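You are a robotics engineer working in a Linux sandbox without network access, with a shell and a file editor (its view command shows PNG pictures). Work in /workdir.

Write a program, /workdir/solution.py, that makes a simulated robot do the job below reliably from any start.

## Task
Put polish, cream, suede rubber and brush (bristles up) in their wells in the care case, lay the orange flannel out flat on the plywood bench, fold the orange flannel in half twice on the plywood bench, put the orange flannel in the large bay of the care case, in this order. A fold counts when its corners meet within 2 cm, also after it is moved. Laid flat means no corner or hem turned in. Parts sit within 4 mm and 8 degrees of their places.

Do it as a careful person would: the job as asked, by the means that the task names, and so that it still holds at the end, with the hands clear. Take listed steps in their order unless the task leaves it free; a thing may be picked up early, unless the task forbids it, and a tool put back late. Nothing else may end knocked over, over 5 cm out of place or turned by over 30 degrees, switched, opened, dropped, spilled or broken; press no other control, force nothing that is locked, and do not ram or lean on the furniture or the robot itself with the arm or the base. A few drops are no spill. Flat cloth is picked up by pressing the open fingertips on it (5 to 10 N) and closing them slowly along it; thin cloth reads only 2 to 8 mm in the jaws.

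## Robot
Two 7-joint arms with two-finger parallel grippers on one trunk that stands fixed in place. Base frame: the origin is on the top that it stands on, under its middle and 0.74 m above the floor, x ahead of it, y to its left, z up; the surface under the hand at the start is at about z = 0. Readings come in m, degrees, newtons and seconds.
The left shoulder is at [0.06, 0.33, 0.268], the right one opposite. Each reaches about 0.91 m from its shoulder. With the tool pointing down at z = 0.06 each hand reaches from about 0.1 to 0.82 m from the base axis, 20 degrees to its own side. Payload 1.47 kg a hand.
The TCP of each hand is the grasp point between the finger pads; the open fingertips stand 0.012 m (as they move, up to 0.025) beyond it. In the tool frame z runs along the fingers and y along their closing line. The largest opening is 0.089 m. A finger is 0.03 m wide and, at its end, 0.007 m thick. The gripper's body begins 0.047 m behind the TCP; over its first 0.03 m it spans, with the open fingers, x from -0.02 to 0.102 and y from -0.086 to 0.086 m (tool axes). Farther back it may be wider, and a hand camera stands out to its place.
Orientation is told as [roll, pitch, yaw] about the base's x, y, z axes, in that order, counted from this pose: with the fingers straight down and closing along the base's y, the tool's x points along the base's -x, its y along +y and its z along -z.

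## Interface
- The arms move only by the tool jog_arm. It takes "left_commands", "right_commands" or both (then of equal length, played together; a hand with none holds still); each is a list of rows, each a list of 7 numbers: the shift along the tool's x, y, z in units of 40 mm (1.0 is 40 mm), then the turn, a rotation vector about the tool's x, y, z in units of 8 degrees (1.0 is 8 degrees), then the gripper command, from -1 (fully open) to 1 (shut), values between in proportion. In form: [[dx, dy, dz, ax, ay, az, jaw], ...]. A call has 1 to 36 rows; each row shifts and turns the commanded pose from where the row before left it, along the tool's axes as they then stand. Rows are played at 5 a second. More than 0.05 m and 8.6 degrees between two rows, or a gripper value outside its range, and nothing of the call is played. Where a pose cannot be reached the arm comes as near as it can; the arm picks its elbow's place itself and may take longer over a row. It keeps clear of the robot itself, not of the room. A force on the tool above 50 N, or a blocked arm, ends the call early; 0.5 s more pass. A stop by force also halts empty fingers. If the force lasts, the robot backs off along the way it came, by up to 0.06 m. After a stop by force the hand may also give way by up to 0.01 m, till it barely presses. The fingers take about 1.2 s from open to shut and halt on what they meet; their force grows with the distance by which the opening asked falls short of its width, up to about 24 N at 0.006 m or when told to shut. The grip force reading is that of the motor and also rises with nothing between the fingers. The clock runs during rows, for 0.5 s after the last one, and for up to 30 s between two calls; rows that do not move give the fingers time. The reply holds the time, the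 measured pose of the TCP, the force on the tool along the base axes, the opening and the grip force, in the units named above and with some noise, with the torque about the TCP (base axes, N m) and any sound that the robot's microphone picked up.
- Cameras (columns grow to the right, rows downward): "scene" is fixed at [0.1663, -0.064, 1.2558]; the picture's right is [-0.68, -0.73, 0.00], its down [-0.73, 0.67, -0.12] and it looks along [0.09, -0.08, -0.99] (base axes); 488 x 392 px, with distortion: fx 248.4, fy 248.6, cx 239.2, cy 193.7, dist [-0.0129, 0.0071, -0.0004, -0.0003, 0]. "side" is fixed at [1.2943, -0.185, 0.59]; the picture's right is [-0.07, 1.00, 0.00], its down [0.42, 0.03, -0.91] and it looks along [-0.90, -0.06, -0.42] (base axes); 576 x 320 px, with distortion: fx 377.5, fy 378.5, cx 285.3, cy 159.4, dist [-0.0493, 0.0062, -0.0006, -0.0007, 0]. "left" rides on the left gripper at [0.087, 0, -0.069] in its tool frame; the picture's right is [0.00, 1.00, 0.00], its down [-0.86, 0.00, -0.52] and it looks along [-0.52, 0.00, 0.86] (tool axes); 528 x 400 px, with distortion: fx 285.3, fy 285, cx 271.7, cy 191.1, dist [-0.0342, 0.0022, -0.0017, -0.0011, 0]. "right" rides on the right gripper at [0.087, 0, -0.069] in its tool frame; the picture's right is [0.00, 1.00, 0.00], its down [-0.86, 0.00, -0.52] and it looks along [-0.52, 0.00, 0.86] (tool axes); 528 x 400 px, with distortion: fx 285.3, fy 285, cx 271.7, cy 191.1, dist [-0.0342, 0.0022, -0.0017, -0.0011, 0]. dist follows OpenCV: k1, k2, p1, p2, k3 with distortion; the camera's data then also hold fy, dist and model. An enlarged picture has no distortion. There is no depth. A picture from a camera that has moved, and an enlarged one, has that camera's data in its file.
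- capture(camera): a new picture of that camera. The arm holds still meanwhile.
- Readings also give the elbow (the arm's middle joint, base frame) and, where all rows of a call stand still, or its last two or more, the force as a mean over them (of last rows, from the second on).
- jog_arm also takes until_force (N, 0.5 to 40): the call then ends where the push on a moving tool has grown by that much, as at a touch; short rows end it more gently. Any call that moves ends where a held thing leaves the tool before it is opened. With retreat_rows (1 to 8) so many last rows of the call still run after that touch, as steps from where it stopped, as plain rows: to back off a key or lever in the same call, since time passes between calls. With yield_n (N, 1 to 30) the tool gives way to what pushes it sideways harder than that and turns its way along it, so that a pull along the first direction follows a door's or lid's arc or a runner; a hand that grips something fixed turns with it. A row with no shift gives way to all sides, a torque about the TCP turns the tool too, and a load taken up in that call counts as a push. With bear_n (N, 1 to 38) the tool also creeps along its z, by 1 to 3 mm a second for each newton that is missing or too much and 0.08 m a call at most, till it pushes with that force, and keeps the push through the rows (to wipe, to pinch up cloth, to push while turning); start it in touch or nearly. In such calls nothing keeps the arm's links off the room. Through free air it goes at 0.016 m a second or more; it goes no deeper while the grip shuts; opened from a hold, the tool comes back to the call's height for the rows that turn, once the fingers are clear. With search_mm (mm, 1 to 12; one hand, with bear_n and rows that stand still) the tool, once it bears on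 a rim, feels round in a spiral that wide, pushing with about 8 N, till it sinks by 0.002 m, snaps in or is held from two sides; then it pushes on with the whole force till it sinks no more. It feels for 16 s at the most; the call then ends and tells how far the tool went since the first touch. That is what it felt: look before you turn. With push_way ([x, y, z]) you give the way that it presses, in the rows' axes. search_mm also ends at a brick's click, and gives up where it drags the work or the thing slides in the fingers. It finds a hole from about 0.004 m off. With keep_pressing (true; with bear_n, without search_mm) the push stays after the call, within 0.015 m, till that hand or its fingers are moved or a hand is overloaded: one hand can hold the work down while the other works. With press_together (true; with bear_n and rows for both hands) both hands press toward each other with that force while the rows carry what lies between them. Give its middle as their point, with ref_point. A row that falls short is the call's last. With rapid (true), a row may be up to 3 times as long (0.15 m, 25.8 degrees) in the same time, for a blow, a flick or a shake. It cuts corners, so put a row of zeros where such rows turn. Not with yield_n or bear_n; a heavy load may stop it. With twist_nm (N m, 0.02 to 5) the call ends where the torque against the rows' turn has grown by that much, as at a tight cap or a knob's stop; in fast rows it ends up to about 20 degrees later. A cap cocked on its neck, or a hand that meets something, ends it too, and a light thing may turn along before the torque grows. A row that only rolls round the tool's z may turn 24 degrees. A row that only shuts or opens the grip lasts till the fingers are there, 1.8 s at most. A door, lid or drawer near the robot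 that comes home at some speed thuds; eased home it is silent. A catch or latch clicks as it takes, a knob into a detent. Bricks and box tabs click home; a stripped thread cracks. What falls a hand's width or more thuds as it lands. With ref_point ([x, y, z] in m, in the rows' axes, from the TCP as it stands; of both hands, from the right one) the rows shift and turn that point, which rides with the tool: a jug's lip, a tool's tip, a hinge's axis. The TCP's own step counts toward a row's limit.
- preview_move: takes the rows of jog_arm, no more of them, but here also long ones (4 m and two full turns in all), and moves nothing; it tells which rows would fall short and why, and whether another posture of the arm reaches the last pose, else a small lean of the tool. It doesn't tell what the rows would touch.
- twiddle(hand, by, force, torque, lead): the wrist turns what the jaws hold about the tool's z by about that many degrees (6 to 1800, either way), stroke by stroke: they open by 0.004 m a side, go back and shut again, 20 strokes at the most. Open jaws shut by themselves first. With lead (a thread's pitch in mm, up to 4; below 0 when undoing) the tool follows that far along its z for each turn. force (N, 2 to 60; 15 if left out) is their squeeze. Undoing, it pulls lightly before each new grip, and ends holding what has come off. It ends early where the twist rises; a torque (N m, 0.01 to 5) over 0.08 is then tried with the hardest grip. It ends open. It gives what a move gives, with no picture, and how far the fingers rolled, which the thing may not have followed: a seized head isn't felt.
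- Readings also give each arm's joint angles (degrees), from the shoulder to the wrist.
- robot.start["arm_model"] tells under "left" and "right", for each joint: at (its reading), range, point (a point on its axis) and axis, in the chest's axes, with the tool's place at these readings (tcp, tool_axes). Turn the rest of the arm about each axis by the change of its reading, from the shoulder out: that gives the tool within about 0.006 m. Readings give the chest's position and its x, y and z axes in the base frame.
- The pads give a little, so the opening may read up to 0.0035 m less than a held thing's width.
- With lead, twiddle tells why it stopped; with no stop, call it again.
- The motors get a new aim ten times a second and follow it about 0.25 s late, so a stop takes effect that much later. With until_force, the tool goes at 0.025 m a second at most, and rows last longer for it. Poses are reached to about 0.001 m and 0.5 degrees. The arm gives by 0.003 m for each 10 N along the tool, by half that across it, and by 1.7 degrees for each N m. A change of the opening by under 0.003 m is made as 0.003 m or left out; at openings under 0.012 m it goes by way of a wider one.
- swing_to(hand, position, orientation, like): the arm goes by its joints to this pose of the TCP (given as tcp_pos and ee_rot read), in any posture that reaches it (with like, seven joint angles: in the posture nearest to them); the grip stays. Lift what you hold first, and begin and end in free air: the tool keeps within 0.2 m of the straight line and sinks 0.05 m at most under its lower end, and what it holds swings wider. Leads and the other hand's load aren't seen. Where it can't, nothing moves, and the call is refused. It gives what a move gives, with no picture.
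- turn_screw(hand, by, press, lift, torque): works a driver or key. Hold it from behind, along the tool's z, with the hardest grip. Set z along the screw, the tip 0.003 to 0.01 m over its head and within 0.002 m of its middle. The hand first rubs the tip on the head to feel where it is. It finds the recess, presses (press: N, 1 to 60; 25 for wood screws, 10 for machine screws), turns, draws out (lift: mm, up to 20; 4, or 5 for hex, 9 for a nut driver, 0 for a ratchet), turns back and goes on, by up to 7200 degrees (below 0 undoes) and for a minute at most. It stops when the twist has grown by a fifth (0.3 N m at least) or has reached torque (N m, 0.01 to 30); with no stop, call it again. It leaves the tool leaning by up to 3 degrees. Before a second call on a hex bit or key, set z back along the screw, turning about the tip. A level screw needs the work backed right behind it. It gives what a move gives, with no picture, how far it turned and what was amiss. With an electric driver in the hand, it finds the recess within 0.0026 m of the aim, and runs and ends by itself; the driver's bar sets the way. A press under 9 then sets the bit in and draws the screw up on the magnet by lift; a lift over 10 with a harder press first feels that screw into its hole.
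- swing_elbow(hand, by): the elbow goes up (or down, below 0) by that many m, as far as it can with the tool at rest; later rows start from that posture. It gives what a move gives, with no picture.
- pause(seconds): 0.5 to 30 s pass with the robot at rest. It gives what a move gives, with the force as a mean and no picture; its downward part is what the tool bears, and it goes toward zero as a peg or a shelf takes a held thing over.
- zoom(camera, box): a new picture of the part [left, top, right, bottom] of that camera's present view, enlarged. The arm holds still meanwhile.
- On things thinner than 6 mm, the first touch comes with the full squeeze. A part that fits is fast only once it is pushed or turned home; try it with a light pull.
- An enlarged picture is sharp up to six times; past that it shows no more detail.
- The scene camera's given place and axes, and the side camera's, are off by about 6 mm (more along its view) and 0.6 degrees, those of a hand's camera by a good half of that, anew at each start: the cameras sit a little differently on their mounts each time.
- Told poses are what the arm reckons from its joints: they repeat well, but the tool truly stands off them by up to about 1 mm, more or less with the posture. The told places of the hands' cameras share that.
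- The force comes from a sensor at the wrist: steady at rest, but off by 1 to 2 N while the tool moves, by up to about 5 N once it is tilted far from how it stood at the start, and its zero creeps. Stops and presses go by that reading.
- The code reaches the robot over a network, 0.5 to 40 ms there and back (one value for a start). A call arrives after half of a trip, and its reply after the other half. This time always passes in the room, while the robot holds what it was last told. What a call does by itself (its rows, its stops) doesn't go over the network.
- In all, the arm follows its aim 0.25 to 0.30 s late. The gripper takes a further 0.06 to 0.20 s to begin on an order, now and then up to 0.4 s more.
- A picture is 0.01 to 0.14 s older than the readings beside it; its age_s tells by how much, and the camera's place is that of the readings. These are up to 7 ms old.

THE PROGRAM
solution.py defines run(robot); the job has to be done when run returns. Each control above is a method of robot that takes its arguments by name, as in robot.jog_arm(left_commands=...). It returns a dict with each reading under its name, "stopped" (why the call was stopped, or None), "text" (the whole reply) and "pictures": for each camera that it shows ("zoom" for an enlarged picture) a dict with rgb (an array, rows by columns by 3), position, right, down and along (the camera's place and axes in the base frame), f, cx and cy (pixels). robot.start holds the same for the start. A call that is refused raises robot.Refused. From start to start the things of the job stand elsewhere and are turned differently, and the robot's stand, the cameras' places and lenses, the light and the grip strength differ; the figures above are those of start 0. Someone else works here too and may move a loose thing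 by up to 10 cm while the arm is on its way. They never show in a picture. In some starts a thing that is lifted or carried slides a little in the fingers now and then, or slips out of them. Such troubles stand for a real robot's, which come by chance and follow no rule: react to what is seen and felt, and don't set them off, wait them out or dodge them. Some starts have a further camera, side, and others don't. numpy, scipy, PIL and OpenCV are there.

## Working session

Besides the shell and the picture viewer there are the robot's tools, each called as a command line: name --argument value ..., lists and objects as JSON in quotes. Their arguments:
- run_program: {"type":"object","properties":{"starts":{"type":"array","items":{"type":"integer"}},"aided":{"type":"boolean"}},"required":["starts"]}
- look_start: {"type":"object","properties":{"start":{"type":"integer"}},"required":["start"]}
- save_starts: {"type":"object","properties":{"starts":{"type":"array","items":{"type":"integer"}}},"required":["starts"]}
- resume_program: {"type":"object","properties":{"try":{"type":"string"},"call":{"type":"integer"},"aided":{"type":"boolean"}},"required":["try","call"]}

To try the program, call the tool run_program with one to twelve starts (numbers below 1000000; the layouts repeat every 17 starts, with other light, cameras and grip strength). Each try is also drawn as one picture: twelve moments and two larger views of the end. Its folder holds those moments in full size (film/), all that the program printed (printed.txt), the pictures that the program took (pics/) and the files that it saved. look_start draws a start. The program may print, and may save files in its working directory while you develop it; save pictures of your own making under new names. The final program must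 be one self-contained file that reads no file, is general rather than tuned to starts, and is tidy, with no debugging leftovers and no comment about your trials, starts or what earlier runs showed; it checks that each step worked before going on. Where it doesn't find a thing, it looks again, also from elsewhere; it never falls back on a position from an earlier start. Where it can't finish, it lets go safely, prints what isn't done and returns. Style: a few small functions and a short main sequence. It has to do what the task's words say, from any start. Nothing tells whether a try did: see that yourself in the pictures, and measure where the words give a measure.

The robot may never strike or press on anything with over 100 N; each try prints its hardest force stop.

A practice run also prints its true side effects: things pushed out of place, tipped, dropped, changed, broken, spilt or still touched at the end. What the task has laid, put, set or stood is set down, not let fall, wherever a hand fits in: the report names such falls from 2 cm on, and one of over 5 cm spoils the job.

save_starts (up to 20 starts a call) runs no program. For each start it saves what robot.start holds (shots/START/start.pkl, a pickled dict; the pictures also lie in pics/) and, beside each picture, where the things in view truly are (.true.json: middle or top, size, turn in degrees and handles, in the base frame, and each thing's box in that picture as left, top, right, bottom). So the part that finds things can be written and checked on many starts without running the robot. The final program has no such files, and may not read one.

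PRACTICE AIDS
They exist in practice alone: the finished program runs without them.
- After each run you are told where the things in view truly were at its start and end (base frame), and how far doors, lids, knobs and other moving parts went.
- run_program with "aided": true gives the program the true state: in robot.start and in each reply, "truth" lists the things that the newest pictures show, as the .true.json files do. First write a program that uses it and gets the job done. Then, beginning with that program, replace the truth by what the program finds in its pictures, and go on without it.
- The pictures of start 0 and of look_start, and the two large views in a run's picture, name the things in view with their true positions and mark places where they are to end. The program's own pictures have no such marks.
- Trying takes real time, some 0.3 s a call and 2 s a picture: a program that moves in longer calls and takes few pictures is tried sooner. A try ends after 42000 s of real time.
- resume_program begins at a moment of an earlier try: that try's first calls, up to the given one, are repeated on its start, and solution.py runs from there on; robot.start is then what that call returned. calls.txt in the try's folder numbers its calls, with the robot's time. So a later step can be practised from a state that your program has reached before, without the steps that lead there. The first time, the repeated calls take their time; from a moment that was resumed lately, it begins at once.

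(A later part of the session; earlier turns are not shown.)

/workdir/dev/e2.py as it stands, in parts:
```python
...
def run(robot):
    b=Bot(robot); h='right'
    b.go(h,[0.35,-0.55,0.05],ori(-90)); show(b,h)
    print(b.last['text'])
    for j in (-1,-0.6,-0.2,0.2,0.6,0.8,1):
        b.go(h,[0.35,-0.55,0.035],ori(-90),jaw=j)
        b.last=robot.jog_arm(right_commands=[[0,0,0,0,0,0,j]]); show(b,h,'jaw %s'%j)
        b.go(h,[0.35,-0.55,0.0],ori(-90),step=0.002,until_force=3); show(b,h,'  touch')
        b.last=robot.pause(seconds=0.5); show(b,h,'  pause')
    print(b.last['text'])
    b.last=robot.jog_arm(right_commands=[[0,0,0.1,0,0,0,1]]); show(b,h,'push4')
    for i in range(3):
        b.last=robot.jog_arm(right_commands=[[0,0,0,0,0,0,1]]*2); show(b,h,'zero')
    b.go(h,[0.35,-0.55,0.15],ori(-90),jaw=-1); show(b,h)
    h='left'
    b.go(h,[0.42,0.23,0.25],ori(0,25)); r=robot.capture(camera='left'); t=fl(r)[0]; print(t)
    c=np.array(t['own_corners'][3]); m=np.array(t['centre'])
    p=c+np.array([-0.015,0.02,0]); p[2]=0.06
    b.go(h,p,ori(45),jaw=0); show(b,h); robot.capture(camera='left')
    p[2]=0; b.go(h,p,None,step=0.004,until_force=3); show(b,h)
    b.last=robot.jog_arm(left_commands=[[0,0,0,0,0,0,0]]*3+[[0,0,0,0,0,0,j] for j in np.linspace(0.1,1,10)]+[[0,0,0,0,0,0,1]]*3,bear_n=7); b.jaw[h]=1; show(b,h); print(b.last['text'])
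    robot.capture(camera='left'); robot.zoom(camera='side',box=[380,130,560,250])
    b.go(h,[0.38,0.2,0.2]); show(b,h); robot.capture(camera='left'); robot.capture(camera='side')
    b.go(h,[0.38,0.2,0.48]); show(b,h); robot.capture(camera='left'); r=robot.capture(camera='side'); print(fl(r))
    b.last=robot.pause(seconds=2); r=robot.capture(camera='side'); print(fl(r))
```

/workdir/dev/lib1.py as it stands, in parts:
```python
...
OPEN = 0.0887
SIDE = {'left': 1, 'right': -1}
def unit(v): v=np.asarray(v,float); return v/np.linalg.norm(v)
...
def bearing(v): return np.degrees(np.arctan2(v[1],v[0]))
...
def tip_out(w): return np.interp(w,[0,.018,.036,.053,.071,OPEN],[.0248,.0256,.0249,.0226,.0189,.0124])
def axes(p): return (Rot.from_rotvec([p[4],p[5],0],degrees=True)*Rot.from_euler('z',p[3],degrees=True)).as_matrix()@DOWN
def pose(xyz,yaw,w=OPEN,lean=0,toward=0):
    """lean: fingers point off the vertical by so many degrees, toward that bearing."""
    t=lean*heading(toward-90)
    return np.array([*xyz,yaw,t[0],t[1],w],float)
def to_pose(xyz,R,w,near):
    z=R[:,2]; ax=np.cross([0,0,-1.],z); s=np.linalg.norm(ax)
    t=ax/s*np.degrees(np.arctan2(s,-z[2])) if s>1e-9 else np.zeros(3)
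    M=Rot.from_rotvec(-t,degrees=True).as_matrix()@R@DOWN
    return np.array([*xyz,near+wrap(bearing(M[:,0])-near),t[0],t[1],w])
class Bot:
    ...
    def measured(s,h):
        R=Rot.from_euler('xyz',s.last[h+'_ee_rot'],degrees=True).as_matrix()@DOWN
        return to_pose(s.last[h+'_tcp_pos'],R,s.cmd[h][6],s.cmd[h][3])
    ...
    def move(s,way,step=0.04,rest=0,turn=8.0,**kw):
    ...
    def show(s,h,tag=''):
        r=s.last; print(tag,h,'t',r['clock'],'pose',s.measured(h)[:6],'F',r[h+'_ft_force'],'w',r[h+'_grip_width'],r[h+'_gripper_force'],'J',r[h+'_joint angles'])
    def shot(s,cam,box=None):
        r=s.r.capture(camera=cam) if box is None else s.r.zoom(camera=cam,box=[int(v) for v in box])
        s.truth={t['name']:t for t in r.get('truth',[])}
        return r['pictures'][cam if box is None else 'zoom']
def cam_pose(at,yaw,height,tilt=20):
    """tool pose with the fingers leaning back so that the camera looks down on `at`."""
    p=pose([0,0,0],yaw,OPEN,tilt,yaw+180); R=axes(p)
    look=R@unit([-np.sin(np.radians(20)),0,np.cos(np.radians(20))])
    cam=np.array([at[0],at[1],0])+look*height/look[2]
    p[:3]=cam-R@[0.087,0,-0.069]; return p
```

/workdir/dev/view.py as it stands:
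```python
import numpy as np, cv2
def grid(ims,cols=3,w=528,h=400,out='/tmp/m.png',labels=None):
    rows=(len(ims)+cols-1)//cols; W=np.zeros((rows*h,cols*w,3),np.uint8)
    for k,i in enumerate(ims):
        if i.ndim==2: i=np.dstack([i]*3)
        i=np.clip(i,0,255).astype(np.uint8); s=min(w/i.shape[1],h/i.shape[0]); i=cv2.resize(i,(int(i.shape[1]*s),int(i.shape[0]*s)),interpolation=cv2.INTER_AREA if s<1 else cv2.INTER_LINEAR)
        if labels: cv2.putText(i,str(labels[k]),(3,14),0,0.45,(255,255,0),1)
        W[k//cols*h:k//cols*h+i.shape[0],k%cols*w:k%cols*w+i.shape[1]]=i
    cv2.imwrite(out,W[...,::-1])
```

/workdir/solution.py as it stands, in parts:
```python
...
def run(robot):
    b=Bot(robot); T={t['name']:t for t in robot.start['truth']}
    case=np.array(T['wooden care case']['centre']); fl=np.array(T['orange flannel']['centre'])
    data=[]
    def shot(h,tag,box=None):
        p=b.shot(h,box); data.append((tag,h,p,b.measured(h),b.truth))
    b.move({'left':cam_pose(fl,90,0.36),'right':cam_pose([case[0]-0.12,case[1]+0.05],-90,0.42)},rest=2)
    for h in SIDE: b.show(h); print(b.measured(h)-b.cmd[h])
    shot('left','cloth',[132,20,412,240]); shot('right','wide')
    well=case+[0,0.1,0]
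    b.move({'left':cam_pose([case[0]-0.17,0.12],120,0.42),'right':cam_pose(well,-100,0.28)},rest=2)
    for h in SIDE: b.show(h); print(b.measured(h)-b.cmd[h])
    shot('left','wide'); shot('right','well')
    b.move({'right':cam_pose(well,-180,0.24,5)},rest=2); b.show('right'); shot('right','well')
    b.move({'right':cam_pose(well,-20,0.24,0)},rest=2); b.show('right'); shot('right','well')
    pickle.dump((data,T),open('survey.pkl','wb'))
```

View /tmp/m.png

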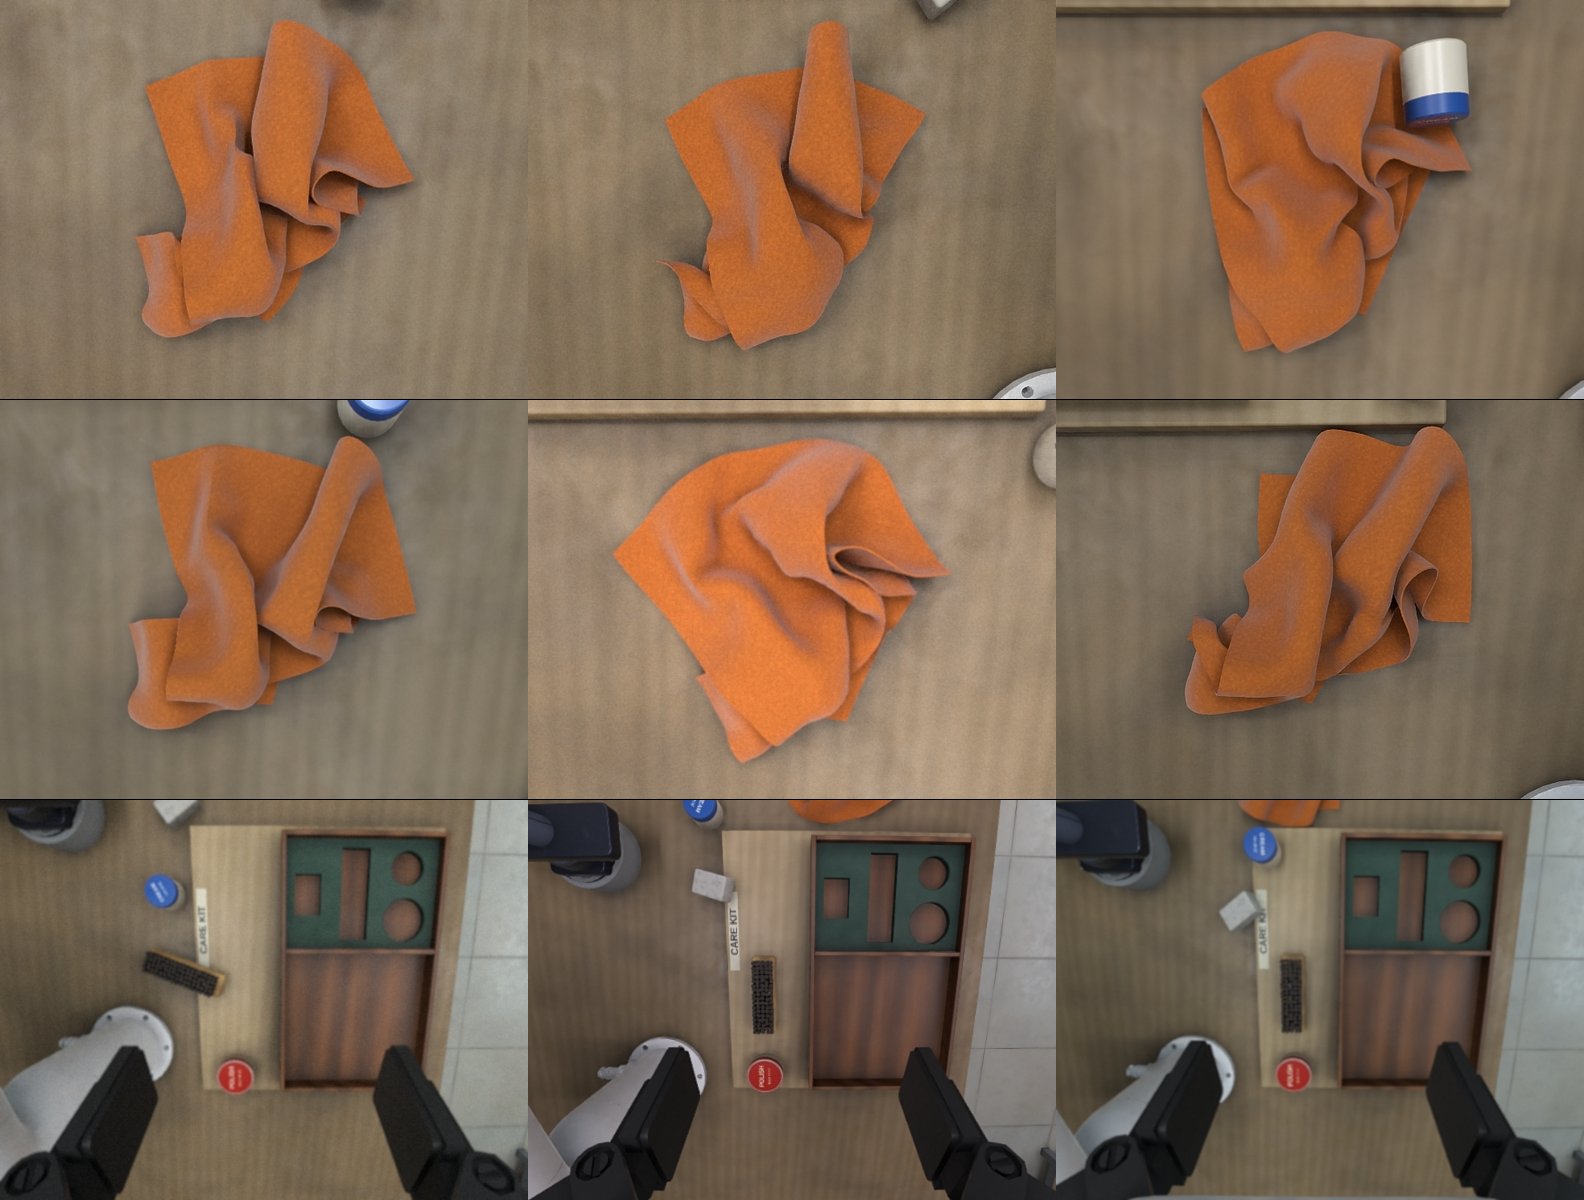

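```bash
cd /workdir; cat >> dev/lib1.py <<'E'
import builtins
_log=open('log.txt','w')
def print(*a): builtins.print(*a,file=_log,flush=True)
FILM=[]
def film(b,tag,cam='side',box=(340,60,576,250)):
    p=b.shot(cam,box); t=b.truth.get('orange flannel',{})
    im=p['rgb'].copy(); cv2.putText(im,tag,(3,30),0,0.7,(255,255,255),2); cv2.imwrite('f%02d.jpg'%len(FILM),im[...,::-1]); FILM.append(tag)
    print(tag,t.get('own_corners'),t.get('lies_open'),{k:v for k,v in t.items() if k not in('name','centre','corners','own_corners','lies_open')})
    return np.array(t['own_corners']) if t else None
def tip(xyz,yaw,w,lean=0,toward=0):
    p=pose(xyz,yaw,w,lean,toward); p[:3]-=axes(p)[:,2]*tip_out(w); p[2]+=0.015*np.sin(np.radians(abs(lean)))*0; return p
def up(p,dz): q=np.array(p); q[2]+=dz; return q
def shut(p,w=0): q=np.array(p); q[6]=w; return q
def pinch(b,at,force=7,n=10):
    """at: hand -> pose with the tips on the bench"""
    b.move({h:up(p,0.006) for h,p in at.items()},step=0.015)
    way={h:[b.cmd[h]]*3+[shut(b.cmd[h],w) for w in np.linspace(p[6],0,n+1)[1:]]+[shut(b.cmd[h])]*2 for h,p in at.items()}
    b.move(way,bear_n=force)
    for h in at: b.show(h,'pinched')
E
cat > dev/e4.py <<'E'
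L=0.255
def run(robot):
    b=Bot(robot); T={t['name']:t for t in robot.start['truth']}
    case=np.array(T['wooden care case']['centre']); C=np.array(T['orange flannel']['own_corners']); C[:,2]=0
    a,c=C[2],C[3]; e=unit(a-c); n=np.cross(e,[0,0,1.]); br=bearing(e)%360
    if n@(np.array(T['orange flannel']['centre'])-a)<0: n=-n
    mid=np.array(T['orange flannel']['centre'])*[1,1,0]
    w=0.04
    A=tip(a+unit(mid-a)*0.022,br,w); B=tip(c+unit(mid-c)*0.022,br-360,w)
    b.move({'left':pose([0.35,0.2,0.15],br,w),'right':pose([0.42,-0.15,0.15],br-360,w)})
    b.move({'left':up(A,0.07),'right':up(B,0.07)}); b.show('left'); b.show('right')
    r=robot.preview_move(left_commands=[[0,-4,0,0,0,0,0]]); print(r)
    pinch(b,{'left':A,'right':B})
    film(b,'pinch')
    ym=case[1]+0.36; xf=case[0]+0.11
    def both(x,z,d,lean=0): return {'left':tip([x,ym+d/2,z],90,0,lean,180),'right':tip([x,ym-d/2,z],-270,0,lean,180)}
    b.move({h:up(b.cmd[h],0.05) for h in SIDE},step=0.02)
    b.move(both(0.36,0.30,0.19,20),step=0.02,turn=5,rest=3); film(b,'up'); b.show('left'); b.show('right')
    for d in (0.20,0.21,0.22,0.23):
        b.move(both(0.36,0.30,d,20),rest=3); print(d,b.last['left_ft_force'],b.last['right_ft_force'],b.last['left_grip_width'],b.last['right_grip_width'])
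        if abs(b.last['left_ft_force'][1]-b.last['right_ft_force'][1])>4: break
    film(b,'taut')
    b.move(both(0.22,0.27,d,40),step=0.02,rest=3); film(b,'back'); b.show('left'); b.show('right')
    b.move(both(0.31,0.17,d,40),step=0.02); film(b,'lay1')
    b.move(both(xf-0.08,0.04,d,30),step=0.02); film(b,'lay2')
    b.move(both(xf-0.015,0.012,d,20),step=0.02); film(b,'lay3')
    b.move({h:shut(b.cmd[h],0.04) for h in SIDE},rest=3); film(b,'open')
    b.move({h:up(b.cmd[h],0.1) for h in SIDE},step=0.02)
    b.move({'left':cam_pose([xf-0.13,ym],180,0.40),'right':pose([0.42,-0.2,0.2],-200)},rest=2); b.show('left'); film(b,'top','left',(110,0,434,245))
E
cat dev/lib1.py dev/e4.py > solution.py; cat > dev/fv.py <<'E'
import sys,glob,cv2
sys.path.insert(0,'/workdir/dev')
from view import grid
a=sys.argv[1:]; cols=int(a.pop(0)); w=int(a.pop(0))
fs=[f for p in a for f in sorted(glob.glob(p))]
ims=[cv2.imread(f)[...,::-1] for f in fs]
grid(ims,cols,w,int(w*0.76),labels=[f.split('/')[-2][4:]+'/'+f.split('/')[-1][:-4] for f in fs])
E
```

```text
(no output)
```

run_program --starts '[1,3]' --aided true

```text
start 1: the program ran to its end; ended at 74 s after 27 calls; force stops 1, the hardest at 55 N; side effects: none; picture: runs/005_start1/film.png
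truly, at the start (base frame, m): red polish tin middle [0.222, -0.365, 0.025], turned 90.0 degrees; blue cream jar middle [0.134, -0.107, 0.021], turned 119.0 degrees; shoe brush middle [0.153, -0.213, 0.026], turned 161.0 degrees; grey suede rubber middle [0.153, 0.005, 0.012], turned 36.0 degrees; orange flannel middle [0.257, 0.154, 0.018], its own corners [[0.348, 0.184, 0.013], [0.241, 0.222, 0.001], [0.165, 0.089, 0.001], [0.339, 0.09, 0.002]], 26% lying open; plywood bench top [0.152, -0.26, 0.0], turned 90.0 degrees; large bay of the care case top [0.392, -0.282, 0.017], turned 90.0 degrees; wooden care case middle [0.392, -0.21, 0.027], turned 90.0 degrees; care kit board middle [0.337, -0.21, 0.006], turned 90.0 degrees
truly, at the end (base frame, m): red polish tin middle [0.222, -0.365, 0.025], turned 90.0 degrees; blue cream jar middle [0.134, -0.107, 0.021], turned 119.0 degrees; shoe brush middle [0.153, -0.213, 0.026], turned 161.0 degrees; grey suede rubber middle [0.153, 0.005, 0.012], turned 36.0 degrees; orange flannel middle [0.406, 0.171, 0.007], its own corners [[0.224, 0.082, 0.001], [0.387, 0.3, 0.001], [0.487, 0.287, 0.013], [0.48, 0.015, 0.014]], 66% lying open; plywood bench top [0.152, -0.26, 0.0], turned 90.0 degrees; large bay of the care case top [0.392, -0.282, 0.017], turned 90.0 degrees; wooden care case middle [0.392, -0.21, 0.027], turned 90.0 degrees; care kit board middle [0.337, -0.21, 0.006], turned 90.0 degrees
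truly, parts that move: near heel margin turns from 0 (shut) to 80 (open) degrees: 77.1 at the start, 77.1 to 77.1 on the way, 77.1 at the end; far heel margin turns from 0 (shut) to 80 (open) degrees: 74.5 at the start, 74.5 to 74.5 on the way, 74.5 at the end; near waist margin turns from 0 (shut) to 80 (open) degrees: 75.9 at the start, 75.9 to 75.9 on the way, 75.9 at the end; far waist margin turns from 0 (shut) to 80 (open) degrees: 74.1 at the start, 74.1 to 74.1 on the way, 74.1 at the end

start 3: the program ran to its end; ended at 41 s after 27 calls; force stops 0; side effects: none; picture: runs/005_start3/film.png
truly, at the start (base frame, m): red polish tin middle [0.222, -0.315, 0.025], turned 90.0 degrees; blue cream jar middle [0.247, 0.051, 0.021], turned 90.0 degrees; shoe brush middle [0.222, -0.195, 0.028], turned 90.0 degrees; grey suede rubber middle [0.209, -0.022, 0.024], turned -93.0 degrees; orange flannel middle [0.318, 0.18, 0.018], its own corners [[0.406, 0.188, 0.001], [0.308, 0.244, 0.002], [0.21, 0.181, 0.002], [0.386, 0.085, 0.002]], 28% lying open; plywood bench top [0.152, -0.21, 0.0], turned 90.0 degrees; large bay of the care case top [0.392, -0.232, 0.017], turned 90.0 degrees; wooden care case middle [0.392, -0.16, 0.027], turned 90.0 degrees; care kit board middle [0.337, -0.16, 0.006], turned 90.0 degrees
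truly, at the end (base frame, m): red polish tin middle [0.222, -0.315, 0.025], turned 90.0 degrees; blue cream jar middle [0.247, 0.051, 0.021], turned 91.0 degrees; shoe brush middle [0.222, -0.195, 0.028], turned 90.0 degrees; grey suede rubber middle [0.209, -0.022, 0.024], turned -93.0 degrees; orange flannel middle [0.387, 0.197, 0.005], its own corners [[0.22, 0.08, 0.001], [0.332, 0.319, 0.001], [0.484, 0.333, 0.001], [0.498, 0.058, 0.013]], 79% lying open; large bay of the care case top [0.392, -0.232, 0.017], turned 90.0 degrees; wooden care case middle [0.392, -0.16, 0.027], turned 90.0 degrees; care kit board middle [0.337, -0.16, 0.006], turned 90.0 degrees
truly, parts that move: near heel margin turns from 0 (shut) to 80 (open) degrees: 77.1 at the start, 77.1 to 77.1 on the way, 77.1 at the end; far heel margin turns from 0 (shut) to 80 (open) degrees: 74.5 at the start, 74.5 to 74.5 on the way, 74.5 at the end; near waist margin turns from 0 (shut) to 80 (open) degrees: 75.9 at the start, 75.9 to 75.9 on the way, 75.9 at the end; far waist margin turns from 0 (shut) to 80 (open) degrees: 74.1 at the start, 74.1 to 74.1 on the way, 74.1 at the end
```

```bash
cd /workdir; cat runs/005_start3/log.txt | cut -c1-420; grep -e STOP -e SHORT -e ^top runs/005_start1/log.txt;  python3 dev/fv.py 5 320 'runs/005_start*/f*.jpg'
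```

```text
 left t 7.1 pose [  0.2313   0.1814   0.0943 151.5997  -0.2307  -0.2163] F [-1.5, 1.4, 0.1] w 0.0403 0.1 J [24.9, -42.0, 21.0, 174.2, 19.1, 47.1, -0.7]
 right t 7.1 pose [   0.3737    0.1037    0.0945 -208.8       0.0964    0.1753] F [1.5, -1.5, 0.4] w 0.0397 0.1 J [15.2, 28.8, 43.0, 110.7, -25.0, 50.3, 99.8]
{'stopped': None, 'text': 'every row is in reach', 'every row is in reach': '', 'truth': [{'name': 'red polish tin', 'centre': [0.222, -0.315, 0.025], 'size': [0.054, 0.054, 0.025], 'yaw': 90.0, 'tilt': 0, 'foot_top_z': [0.012, 0.037]}, {'name': 'blue cream jar', 'centre': [0.247, 0.051, 0.021], 'size': [0.04, 0.04, 0.042], 'yaw': 90.0, 'tilt': 0, 'foot_top_z': [0.0, 0.042]}, {'name': 'shoe brush', 'centre': [0.222, 
pinched left t 14.8 pose [  0.2325   0.1804   0.0262 151.4991  -0.4143  -0.344 ] F [-1.0, 1.5, 5.3] w 0.0016 28.3 J [24.7, -20.5, 24.0, 177.2, 22.0, 22.6, -1.5]
pinched right t 14.8 pose [   0.3755    0.1038    0.027  -208.8002    0.184     0.1271] F [2.5, -1.1, 5.6] w 0.0016 27.3 J [19.8, 35.9, 36.6, 111.6, -30.9, 42.4, 103.4]
pinch [[0.406, 0.188, 0.001], [0.308, 0.244, 0.002], [0.215, 0.19, 0.002], [0.393, 0.094, 0.01]] 0.27 {'top_z': 0.055}
up [[0.311, 0.088, 0.031], [0.435, 0.284, 0.087], [0.359, 0.315, 0.298], [0.361, 0.082, 0.303]] 0.19 {'top_z': 0.325}
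 left t 20.3 pose [ 0.3678  0.2958  0.3211 90.0646 -0.2268 20.0997] F [0.1, -0.4, 0.0] w 0.0016 27.7 J [20.6, -16.2, -13.6, 116.0, -0.7, 99.6, -81.7]
 right t 20.3 pose [   0.3666    0.1037    0.3194 -270.0178   -0.0958   20.2   ] F [-0.6, 0.3, 0.5] w 0.0016 28.7 J [21.4, 26.9, 37.7, 71.5, 0.8, 97.8, 147.6]
0.2 [0.0, 0.0, -0.1] [-0.7, 0.5, 0.6] 0.0016 0.0016
0.21 [0.0, -0.2, 0.0] [-0.8, 0.5, 0.5] 0.0016 0.0016
0.22 [0.0, -0.3, -0.4] [-0.5, 0.2, 0.4] 0.0016 0.0016
0.23 [-0.1, -0.4, -0.2] [-0.5, 0.3, 0.4] 0.0016 0.0016
taut [[0.325, 0.081, 0.028], [0.408, 0.327, 0.082], [0.359, 0.334, 0.298], [0.361, 0.063, 0.303]] 0.19 {'top_z': 0.325}
back [[0.186, 0.084, 0.001], [0.287, 0.308, 0.047], [0.22, 0.335, 0.268], [0.223, 0.062, 0.271]] 0.2 {'top_z': 0.29}
 left t 28.2 pose [ 0.2351  0.316   0.2868 89.8274 -0.0969 39.9003] F [0.1, 0.0, 0.0] w 0.0016 27.4 J [18.7, -25.4, -13.9, 132.5, -0.6, 111.9, -81.9]
 right t 28.2 pose [   0.2337    0.0838    0.2854 -269.9      -0.0693   39.6999] F [-1.1, 0.5, 0.8] w 0.0016 28.2 J [12.9, 15.6, 43.5, 97.4, 22.0, 93.9, 144.4]
lay1 [[0.19, 0.091, 0.001], [0.302, 0.306, 0.001], [0.31, 0.335, 0.168], [0.313, 0.063, 0.171]] 0.33 {'top_z': 0.19}
lay2 [[0.192, 0.089, 0.001], [0.302, 0.306, 0.001], [0.421, 0.335, 0.038], [0.423, 0.062, 0.042]] 0.62 {'top_z': 0.062}
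lay3 [[0.222, 0.075, 0.001], [0.324, 0.317, 0.001], [0.486, 0.335, 0.011], [0.487, 0.062, 0.014]] 0.75 {'top_z': 0.039}
open [[0.22, 0.08, 0.001], [0.332, 0.319, 0.001], [0.478, 0.331, 0.023], [0.459, 0.058, 0.017]] 0.74 {'top_z': 0.037}
 left t 41.4 pose [  0.3131   0.2008   0.3029 180.0354   0.2042 -20.0999] F [0.0, -0.1, -0.1] w 0.0883 0.1 J [16.1, -57.1, 13.6, 152.3, 3.0, 65.8, 24.7]
top [[0.22, 0.08, 0.001], [0.332, 0.319, 0.001], [0.484, 0.333, 0.001], [0.498, 0.058, 0.013]] 0.79 {'top_z': 0.031}
SHORT left [-0.0007  0.0089 -0.0028  3.4817 -2.1352  0.4592  0.    ] 
SHORT right [-0.0004 -0.0082 -0.0061  1.672   1.5026 -0.0476  0.    ] 
SHORT left [ 0.001   0.0097 -0.0017  3.165  -1.2671 -0.5783  0.    ] 
SHORT right [ 0.0001 -0.0087 -0.0037  1.4721  1.6024 -0.0497  0.    ] 
SHORT left [-0.0024 -0.0022 -0.0045  0.9157 -1.0645  0.9001  0.    ] 
SHORT right [-0.0006  0.0003 -0.0067  0.3021  0.4036 -0.0768  0.    ] 
STOP stopped in row 4 (left hand): the force on the tool passed its limit at 55 N (the readings are from after the stop) (hand on the other arm); the commanded pose is now the measured one
SHORT right [-0.0007  0.0067  0.0008 -1.0297 -2.0859  0.3287  0.    ] 
top [[0.224, 0.082, 0.001], [0.387, 0.3, 0.001], [0.487, 0.287, 0.013], [0.48, 0.015, 0.014]] 0.66 {'top_z': 0.037}
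```

View /tmp/m.png

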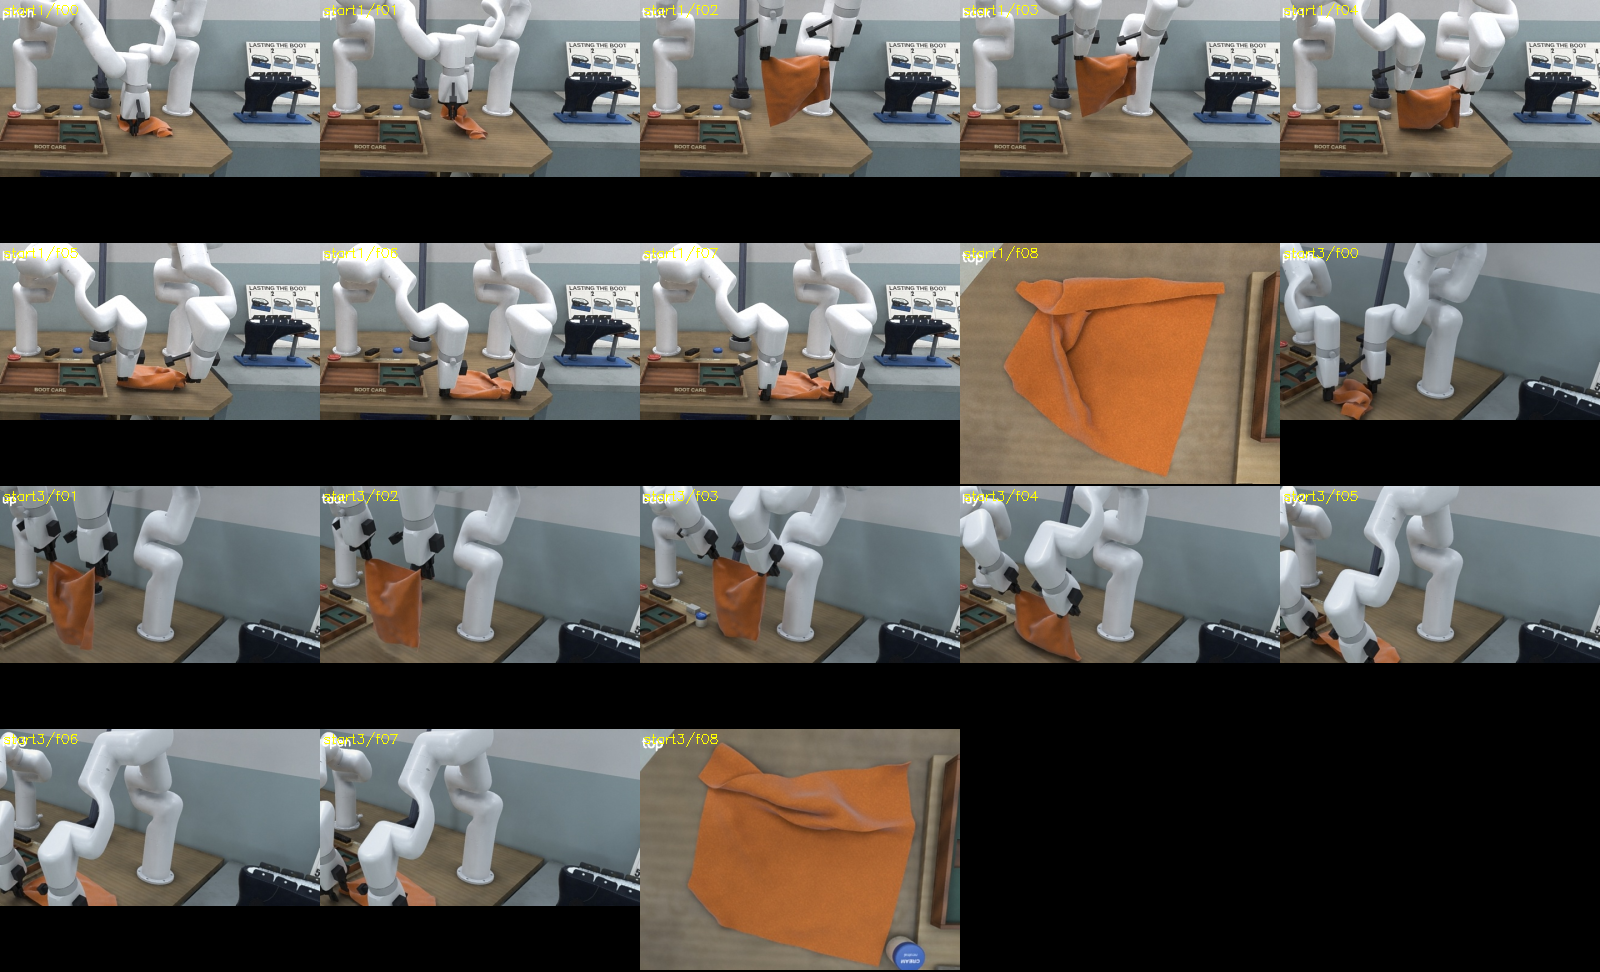

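```bash
cd /workdir; cat > dev/e5.py <<'E'
def run(robot):
    b=Bot(robot); data=[]
    b.move({'left':pose([0.42,0.28,0.12],90)})
    b.move({'right':pose([0.45,-0.1,0.25],-90)})
    R=np.array([[0,0,1.],[1,0,0],[0,1,0]]).T; R=Rot.from_euler('x',-31,degrees=True).as_matrix()@R
    p=to_pose([0.42,-0.12,0.20],R,OPEN,-270); print(p)
    b.move({'right':pose([0.42,-0.12,0.20],-270,OPEN,55,90)},rest=2); b.show('right')
    for yaw,w in ((90,OPEN),(180,OPEN),(180,0.04),(180,0)):
        b.move({'left':pose([0.42,0.28,0.12],yaw,w)},rest=6); b.show('left')
        data.append((b.shot('right',[132,0,412,260]),b.measured('left')))
    for h in SIDE:
        print(b.last[h+'_elbow']); b.last=robot.swing_elbow(hand=h,by=0.3); print(b.last[h+'_elbow'],b.last['text'][:200],b.last['stopped']); b.show(h)
    r=robot.preview_move(left_commands=[[0,0,-20,0,0,0,0]]); print(r['text'],r.keys())
    r=robot.preview_move(left_commands=[[0,0,0,0,0,-30,0]]); print(r['text'],r.keys())
    r=robot.preview_move(left_commands=[[0,4,0,0,0,0,0],[0,4,0,0,0,0,0],[0,1,0,0,0,0,0]]); print(r['text'],r.keys())
    pickle.dump(data,open('hand.pkl','wb'))
E
cat dev/lib1.py dev/e5.py > solution.py
```

```text
(no output)
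```

run_program --starts '[0]'

```text
start 0: the program ran to its end; ended at 25 s after 16 calls; force stops 0; side effects: none; picture: runs/006_start0/film.png
truly, at the start (base frame, m): red polish tin middle [0.272, -0.315, 0.025], turned 90.0 degrees; blue cream jar middle [0.285, 0.074, 0.02], turned -176.0 degrees; shoe brush middle [0.247, -0.17, 0.028], turned 169.0 degrees; grey suede rubber middle [0.292, -0.058, 0.024], turned -130.0 degrees; orange flannel middle [0.347, 0.228, 0.019], its own corners [[0.432, 0.246, 0.001], [0.34, 0.307, 0.001], [0.243, 0.209, 0.011], [0.421, 0.149, 0.005]], 28% lying open; plywood bench top [0.202, -0.21, 0.0], turned 90.0 degrees; large bay of the care case top [0.442, -0.233, 0.017], turned 90.0 degrees; wooden care case middle [0.442, -0.16, 0.027], turned 90.0 degrees; care kit board middle [0.387, -0.16, 0.006], turned 90.0 degrees
truly, at the end (base frame, m): red polish tin middle [0.272, -0.315, 0.025], turned 90.0 degrees; blue cream jar middle [0.285, 0.074, 0.02], turned -176.0 degrees; shoe brush middle [0.247, -0.17, 0.028], turned 169.0 degrees; grey suede rubber middle [0.292, -0.058, 0.024], turned -130.0 degrees; orange flannel middle [0.347, 0.228, 0.019], its own corners [[0.432, 0.246, 0.001], [0.34, 0.307, 0.001], [0.243, 0.209, 0.011], [0.421, 0.149, 0.005]], 28% lying open; plywood bench top [0.202, -0.21, 0.0], turned 90.0 degrees; large bay of the care case top [0.442, -0.233, 0.017], turned 90.0 degrees; wooden care case middle [0.442, -0.16, 0.027], turned 90.0 degrees; care kit board middle [0.387, -0.16, 0.006], turned 90.0 degrees; near heel margin middle [0.216, 0.673, 0.186], turned to 77.1 degrees (shut 0.0, open 80.0)
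truly, parts that move: near heel margin turns from 0 (shut) to 80 (open) degrees: 77.1 at the start, 77.1 to 77.1 on the way, 77.1 at the end
```

```bash
cd /workdir; cat runs/006_start0/log.txt | cut -c1-600; cd dev; python3 - <<'E'
import pickle,numpy as np,cv2
from view import grid
from scipy.spatial.transform import Rotation as Rot
D=pickle.load(open('../runs/006_start0/hand.pkl','rb')); ims=[]
for p,m in D[:4]:
    # orthographic resample in the plane y = const through the hand
    xs=np.arange(-0.16,0.16,0.0008); zs=np.arange(0.42,-0.04,-0.0008); X,Z=np.meshgrid(xs,zs)
    P=np.dstack([X+m[0],0*X+m[1],Z+m[2]])-p['position']
    u=p['f']*(P@p['right'])/(P@p['along'])+p['cx']; v=p['f']*(P@p['down'])/(P@p['along'])+p['cy']
    im=cv2.remap(p['rgb'],u.astype('f4'),v.astype('f4'),cv2.INTER_LINEAR)
    for x in np.arange(-0.15,0.151,0.05): cv2.line(im,(int((x+.16)/.0008),0),(int((x+.16)/.0008),600),(255,0,0),1)
    for z in np.arange(0,0.41,0.05): cv2.line(im,(0,int((.42-z)/.0008)),(400,int((.42-z)/.0008)),(255,0,0),1)
    ims.append(im)
grid(ims,4,400,575)
E
```

```text
[   0.42     -0.12      0.2    -450.       59.        0.        0.0887]
 right t 11.8 pose [   0.4201   -0.1201    0.2004 -269.9      54.9999    0.096 ] F [0.0, 0.2, -0.5] w 0.0887 0.0 J [49.1, -12.8, -40.7, 145.0, 61.4, 54.8, 56.3]
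 left t 13.7 pose [ 0.4199  0.2794  0.1199 90.      0.      0.3   ] F [0.2, 0.3, 0.2] w 0.0887 0.2 J [-5.6, -10.6, 13.6, 147.5, 3.7, 43.2, -84.8]
 left t 17.9 pose [  0.4201   0.2798   0.1196 179.9002   0.1998  -0.1003] F [0.4, -0.4, 0.0] w 0.0887 0.1 J [-13.8, -11.3, 22.0, 147.8, 5.9, 42.8, 3.4]
 left t 20.6 pose [  0.4201   0.2798   0.1196 179.9002   0.1998  -0.1003] F [0.2, 0.2, -0.1] w 0.0399 0.0 J [-13.8, -11.3, 22.0, 147.8, 5.9, 42.8, 3.4]
 left t 23.2 pose [  0.4201   0.2798   0.1196 179.9002   0.1998  -0.1003] F [-0.1, 0.1, 0.0] w 0.0 19.2 J [-13.8, -11.3, 22.0, 147.8, 5.9, 42.8, 3.4]
[0.0551, 0.309, 0.565]
[0.0551, 0.309, 0.565] clock: 24.1
left_tcp_pos: [0.4201, 0.2798, 0.1196]
left_ee_rot: [-0.2, 0.1, 179.9]
left_ft_force: [0.2, 0.1, 0.0]
left_wrist_torque: [-0.01, 0.02, 0.0]
left_grip_width: 0.0
left_gripper_force: 18.8
le None
 left t 24.1 pose [  0.4201   0.2798   0.1196 179.9002   0.1998  -0.1003] F [0.2, 0.1, 0.0] w 0.0 18.8 J [-13.8, -11.3, 22.0, 147.8, 5.9, 42.8, 3.4]
[0.0681, -0.372, 0.5631]
[0.0681, -0.372, 0.5631] clock: 24.9
left_tcp_pos: [0.4201, 0.2798, 0.1196]
left_ee_rot: [-0.2, 0.1, 179.9]
left_ft_force: [0.3, 0.2, 0.0]
left_wrist_torque: [-0.02, 0.03, 0.0]
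left_grip_width: 0.0
left_gripper_force: 18.5
le None
 right t 24.9 pose [   0.4201   -0.12      0.2005 -269.8521   55.        0.0748] F [0.2, 0.2, -0.2] w 0.0887 0.1 J [49.1, -12.9, -40.7, 145.0, 61.4, 54.8, 56.3]
left hand would fall short: row 1 (row 1: the arm is stretched; short by 0.317 m and 0.0 degrees; no clear posture reaches the last pose from here) dict_keys(['stopped', 'text', 'left hand would fall short', 'pictures'])
left hand would fall short: row 1 (row 1: joint 2, 7 at its end (1 is at the shoulder); short by 0.001 m and 15.0 degrees; another posture of the arm reaches the last pose) dict_keys(['stopped', 'text', 'left hand would fall short', 'pictures'])
every row is in reach dict_keys(['stopped', 'text', 'every row is in reach', 'pictures'])
```

View /tmp/m.png

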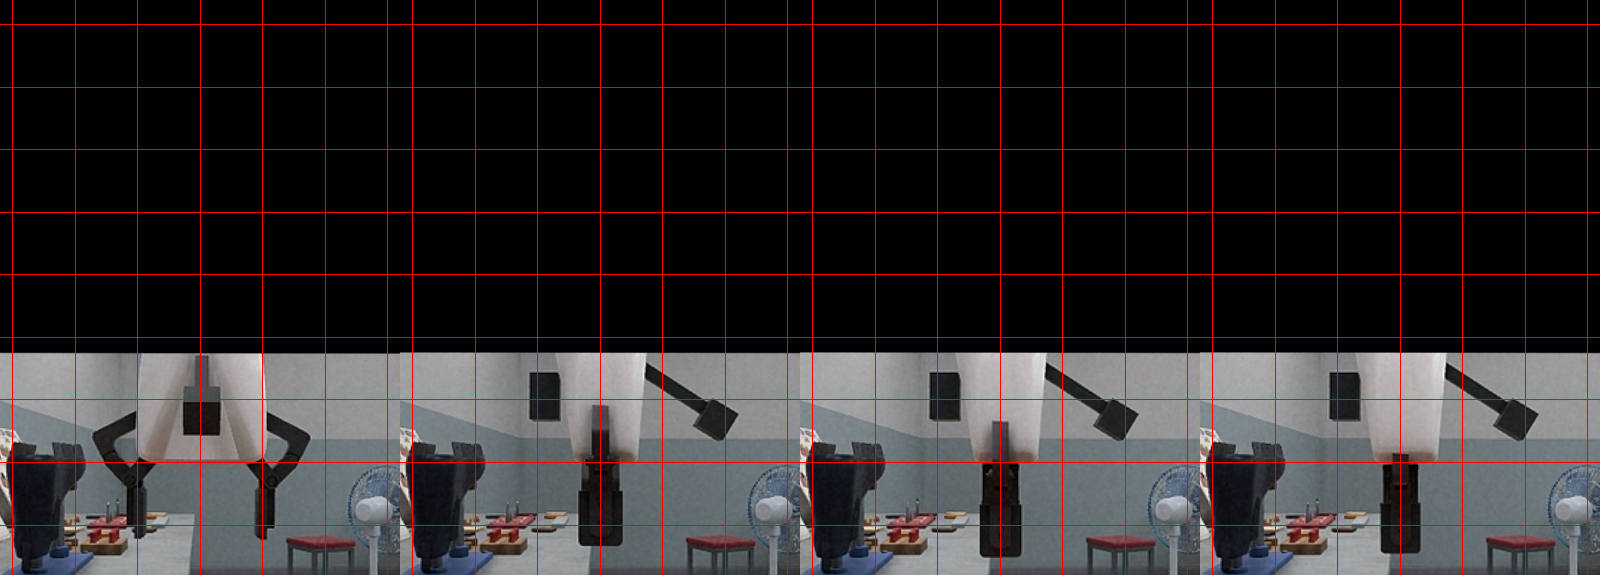

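```bash
cd /workdir; cat > dev/model.py <<'E'
SHOULDER = {h: np.array([0.06, 0.33*s, 0.268]) for h, s in SIDE.items()}
UPPER, FORE = 0.2977, 0.3512
HAND = np.array([[0,0,0.005,0.022],[0,0.035,-0.04,0.035],[0,-0.035,-0.04,0.035],[0,0.015,-0.09,0.045],[0,-0.015,-0.09,0.045],[0.091,0,-0.083,0.024],[0.055,0,-0.11,0.015],[-0.04,0,-0.103,0.028],[0,0,-0.15,0.045],[0,0,-0.2,0.045],[0,0,-0.255,0.058]])
def posture(h,p):
    R=axes(p); z=R[:,2]; S=SHOULDER[h]; back=p[:3]-0.247*z
    fore=unit((back-S)*[1,1,0])-[0,0,0.5]
    for _ in range(4):
        out=unit(fore-(fore@z)*z); wrist=back-0.076*out
        d=np.linalg.norm(wrist-S); u=(wrist-S)/d; v=unit([0,0,1]-u[2]*u)
        a=np.clip((UPPER**2+d*d-FORE**2)/(2*d),-UPPER,UPPER)
        elbow=S+a*u+np.sqrt(UPPER**2-a*a)*v
        f=unit(wrist-elbow); fore=unit(f+0.226*np.cross(f,np.cross(u,v)) )
    az=bearing(back-S)
    j7=np.degrees(np.arctan2(np.cross(R[:,0],out)@z,out@R[:,0]))
    j7=j7+360*np.round((p[3]-az-180*SIDE[h]-j7)/360)
    return elbow,wrist,d,np.degrees(np.arccos(fore@z)),j7*SIDE[h]
E
cd dev; cat > /tmp/t.py <<'E'
import re,glob,os
os.chdir('/tmp')
exec(open('/workdir/dev/lib1.py').read().split('import builtins')[0]); exec(open('/workdir/dev/model.py').read())
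import sys; sys.path.insert(0,'/workdir/dev'); from kin import fk
for f in ['/workdir/runs/004_start4/printed.txt','/workdir/runs/005_start3/log.txt','/workdir/runs/005_start1/log.txt','/workdir/runs/006_start0/log.txt']:
  for l in open(f):
    m=re.search(r'(left|right) t \S+ pose \[(.*?)\].*J (\[.*\])',l)
    if m:
        h=m[1]; p=np.array([*map(float,m[2].split()),0]); J=eval(m[3]); e,w,d,j6,j7=posture(h,p); t,R,pts,ax=fk(h,J)
        print(h,p[:6].round(2),'elb',e.round(2),(pts[3]-e).round(2),'d %.3f %.3f j4 %.0f | j6 %.0f %.0f | j7 %.0f %.0f'%(d,np.linalg.norm(pts[5]-SHOULDER[h]),J[3],j6,J[5],j7,J[6]))
E
python3 /tmp/t.py | awk 'NR%3!=0' | sed 's/  */ /g'
```

```text
left [ 0.32 0.21 0.26 90.08 -20. 0.07] elb [-0.1 0.36 0.52] [-0.01 -0.07 -0.01] d 0.295 0.300 j4 148 | j6 72 78 | j7 -86 -97
right [ 0.27 -0.17 0.33 -89.9 19.8 0.03] elb [-0.12 -0.4 0.49] [-0. 0. 0.] d 0.319 0.320 j4 145 | j6 80 80 | j7 -70 -72
right [ 0.34 -0.14 0.24 -96.11 19.74 -1.63] elb [-0.05 -0.38 0.54] [-0.01 0.01 -0. ] d 0.294 0.295 j4 150 | j6 56 57 | j7 -69 -72
right [ 0.38 -0.06 0.16 -180. 0. -4.8 ] elb [ 0.07 -0.32 0.57] [-0.02 0.03 -0. ] d 0.352 0.353 j4 138 | j6 47 47 | j7 45 37
left [ 0.23 0.18 0.09 151.6 -0.23 -0.22] elb [-0.05 0.43 0.53] [-0.04 -0.05 -0.01] d 0.166 0.169 j4 174 | j6 45 47 | j7 12 -1
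right [ 0.37 0.1 0.09 -208.8 0.1 0.18] elb [ 0.15 -0.2 0.52] [ 0.07 -0.05 -0.01] d 0.465 0.469 j4 111 | j6 47 50 | j7 83 100
right [ 0.38 0.1 0.03 -208.8 0.18 0.13] elb [ 0.17 -0.18 0.5 ] [ 0.07 -0.05 -0.02] d 0.460 0.466 j4 112 | j6 38 42 | j7 82 103
left [ 0.37 0.3 0.32 90.06 -0.23 20.1 ] elb [0.03 0.33 0.56] [ 0. 0.02 -0. ] d 0.448 0.448 j4 116 | j6 100 100 | j7 -85 -82
left [ 0.24 0.32 0.29 89.83 -0.1 39.9 ] elb [-0.01 0.33 0.56] [ 0. 0.03 -0. ] d 0.377 0.377 j4 132 | j6 112 112 | j7 -88 -82
right [ 0.23 0.08 0.29 -269.9 -0.07 39.7 ] elb [ 0.13 -0.24 0.54] [ 0.03 -0.03 -0. ] d 0.521 0.518 j4 97 | j6 98 94 | j7 138 144
left [ 0.18 0.11 0.09 183.81 -2.14 0.46] elb [0. 0.43 0.54] [-0.05 -0.03 -0.01] d 0.182 0.185 j4 171 | j6 40 42 | j7 62 48
right [ 0.32 0.1 0.09 -178. 1.5 -0.05] elb [ 0.13 -0.22 0.54] [ 0.07 -0.04 -0.01] d 0.423 0.427 j4 121 | j6 41 44 | j7 55 74
right [ 0.32 0.1 0.03 -178.19 1.61 -0.35] elb [ 0.15 -0.19 0.52] [ 0.08 -0.05 -0.02] d 0.417 0.425 j4 122 | j6 32 37 | j7 55 80
left [ 0.2 0.12 0.1 173.45 -3.52 1.81] elb [-0.01 0.43 0.54] [-0.04 -0.03 -0. ] d 0.190 0.193 j4 170 | j6 43 45 | j7 43 33
left [ 0.24 0.27 0.29 90.11 0.25 40. ] elb [-0.01 0.34 0.56] [ 0.01 0.06 -0.01] d 0.383 0.381 j4 132 | j6 111 110 | j7 -79 -69
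right [ 0.24 0.03 0.29 -270.36 0.36 39.9 ] elb [ 0.11 -0.27 0.56] [ 0.01 -0.01 -0. ] d 0.492 0.491 j4 105 | j6 99 97 | j7 134 137
right [ 0.42 -0.12 0.2 -269.9 55. 0.1 ] elb [ 0.06 -0.33 0.57] [ 0. -0.04 -0. ] d 0.322 0.318 j4 145 | j6 62 55 | j7 53 56
left [ 0.42 0.28 0.12 90. 0. 0.3 ] elb [0.06 0.33 0.57] [-0. -0.01 -0. ] d 0.305 0.305 j4 148 | j6 43 43 | j7 -82 -85
left [ 0.42 0.28 0.12 179.9 0.2 -0.1 ] elb [0.06 0.33 0.57] [-0. -0.02 -0. ] d 0.304 0.304 j4 148 | j6 43 43 | j7 8 3
left [ 0.42 0.28 0.12 179.9 0.2 -0.1 ] elb [0.06 0.33 0.57] [-0. -0.02 -0. ] d 0.304 0.304 j4 148 | j6 43 43 | j7 8 3
right [ 0.42 -0.12 0.2 -269.85 55. 0.07] elb [ 0.06 -0.33 0.57] [ 0. -0.04 -0. ] d 0.322 0.318 j4 145 | j6 62 55 | j7 53 56
```

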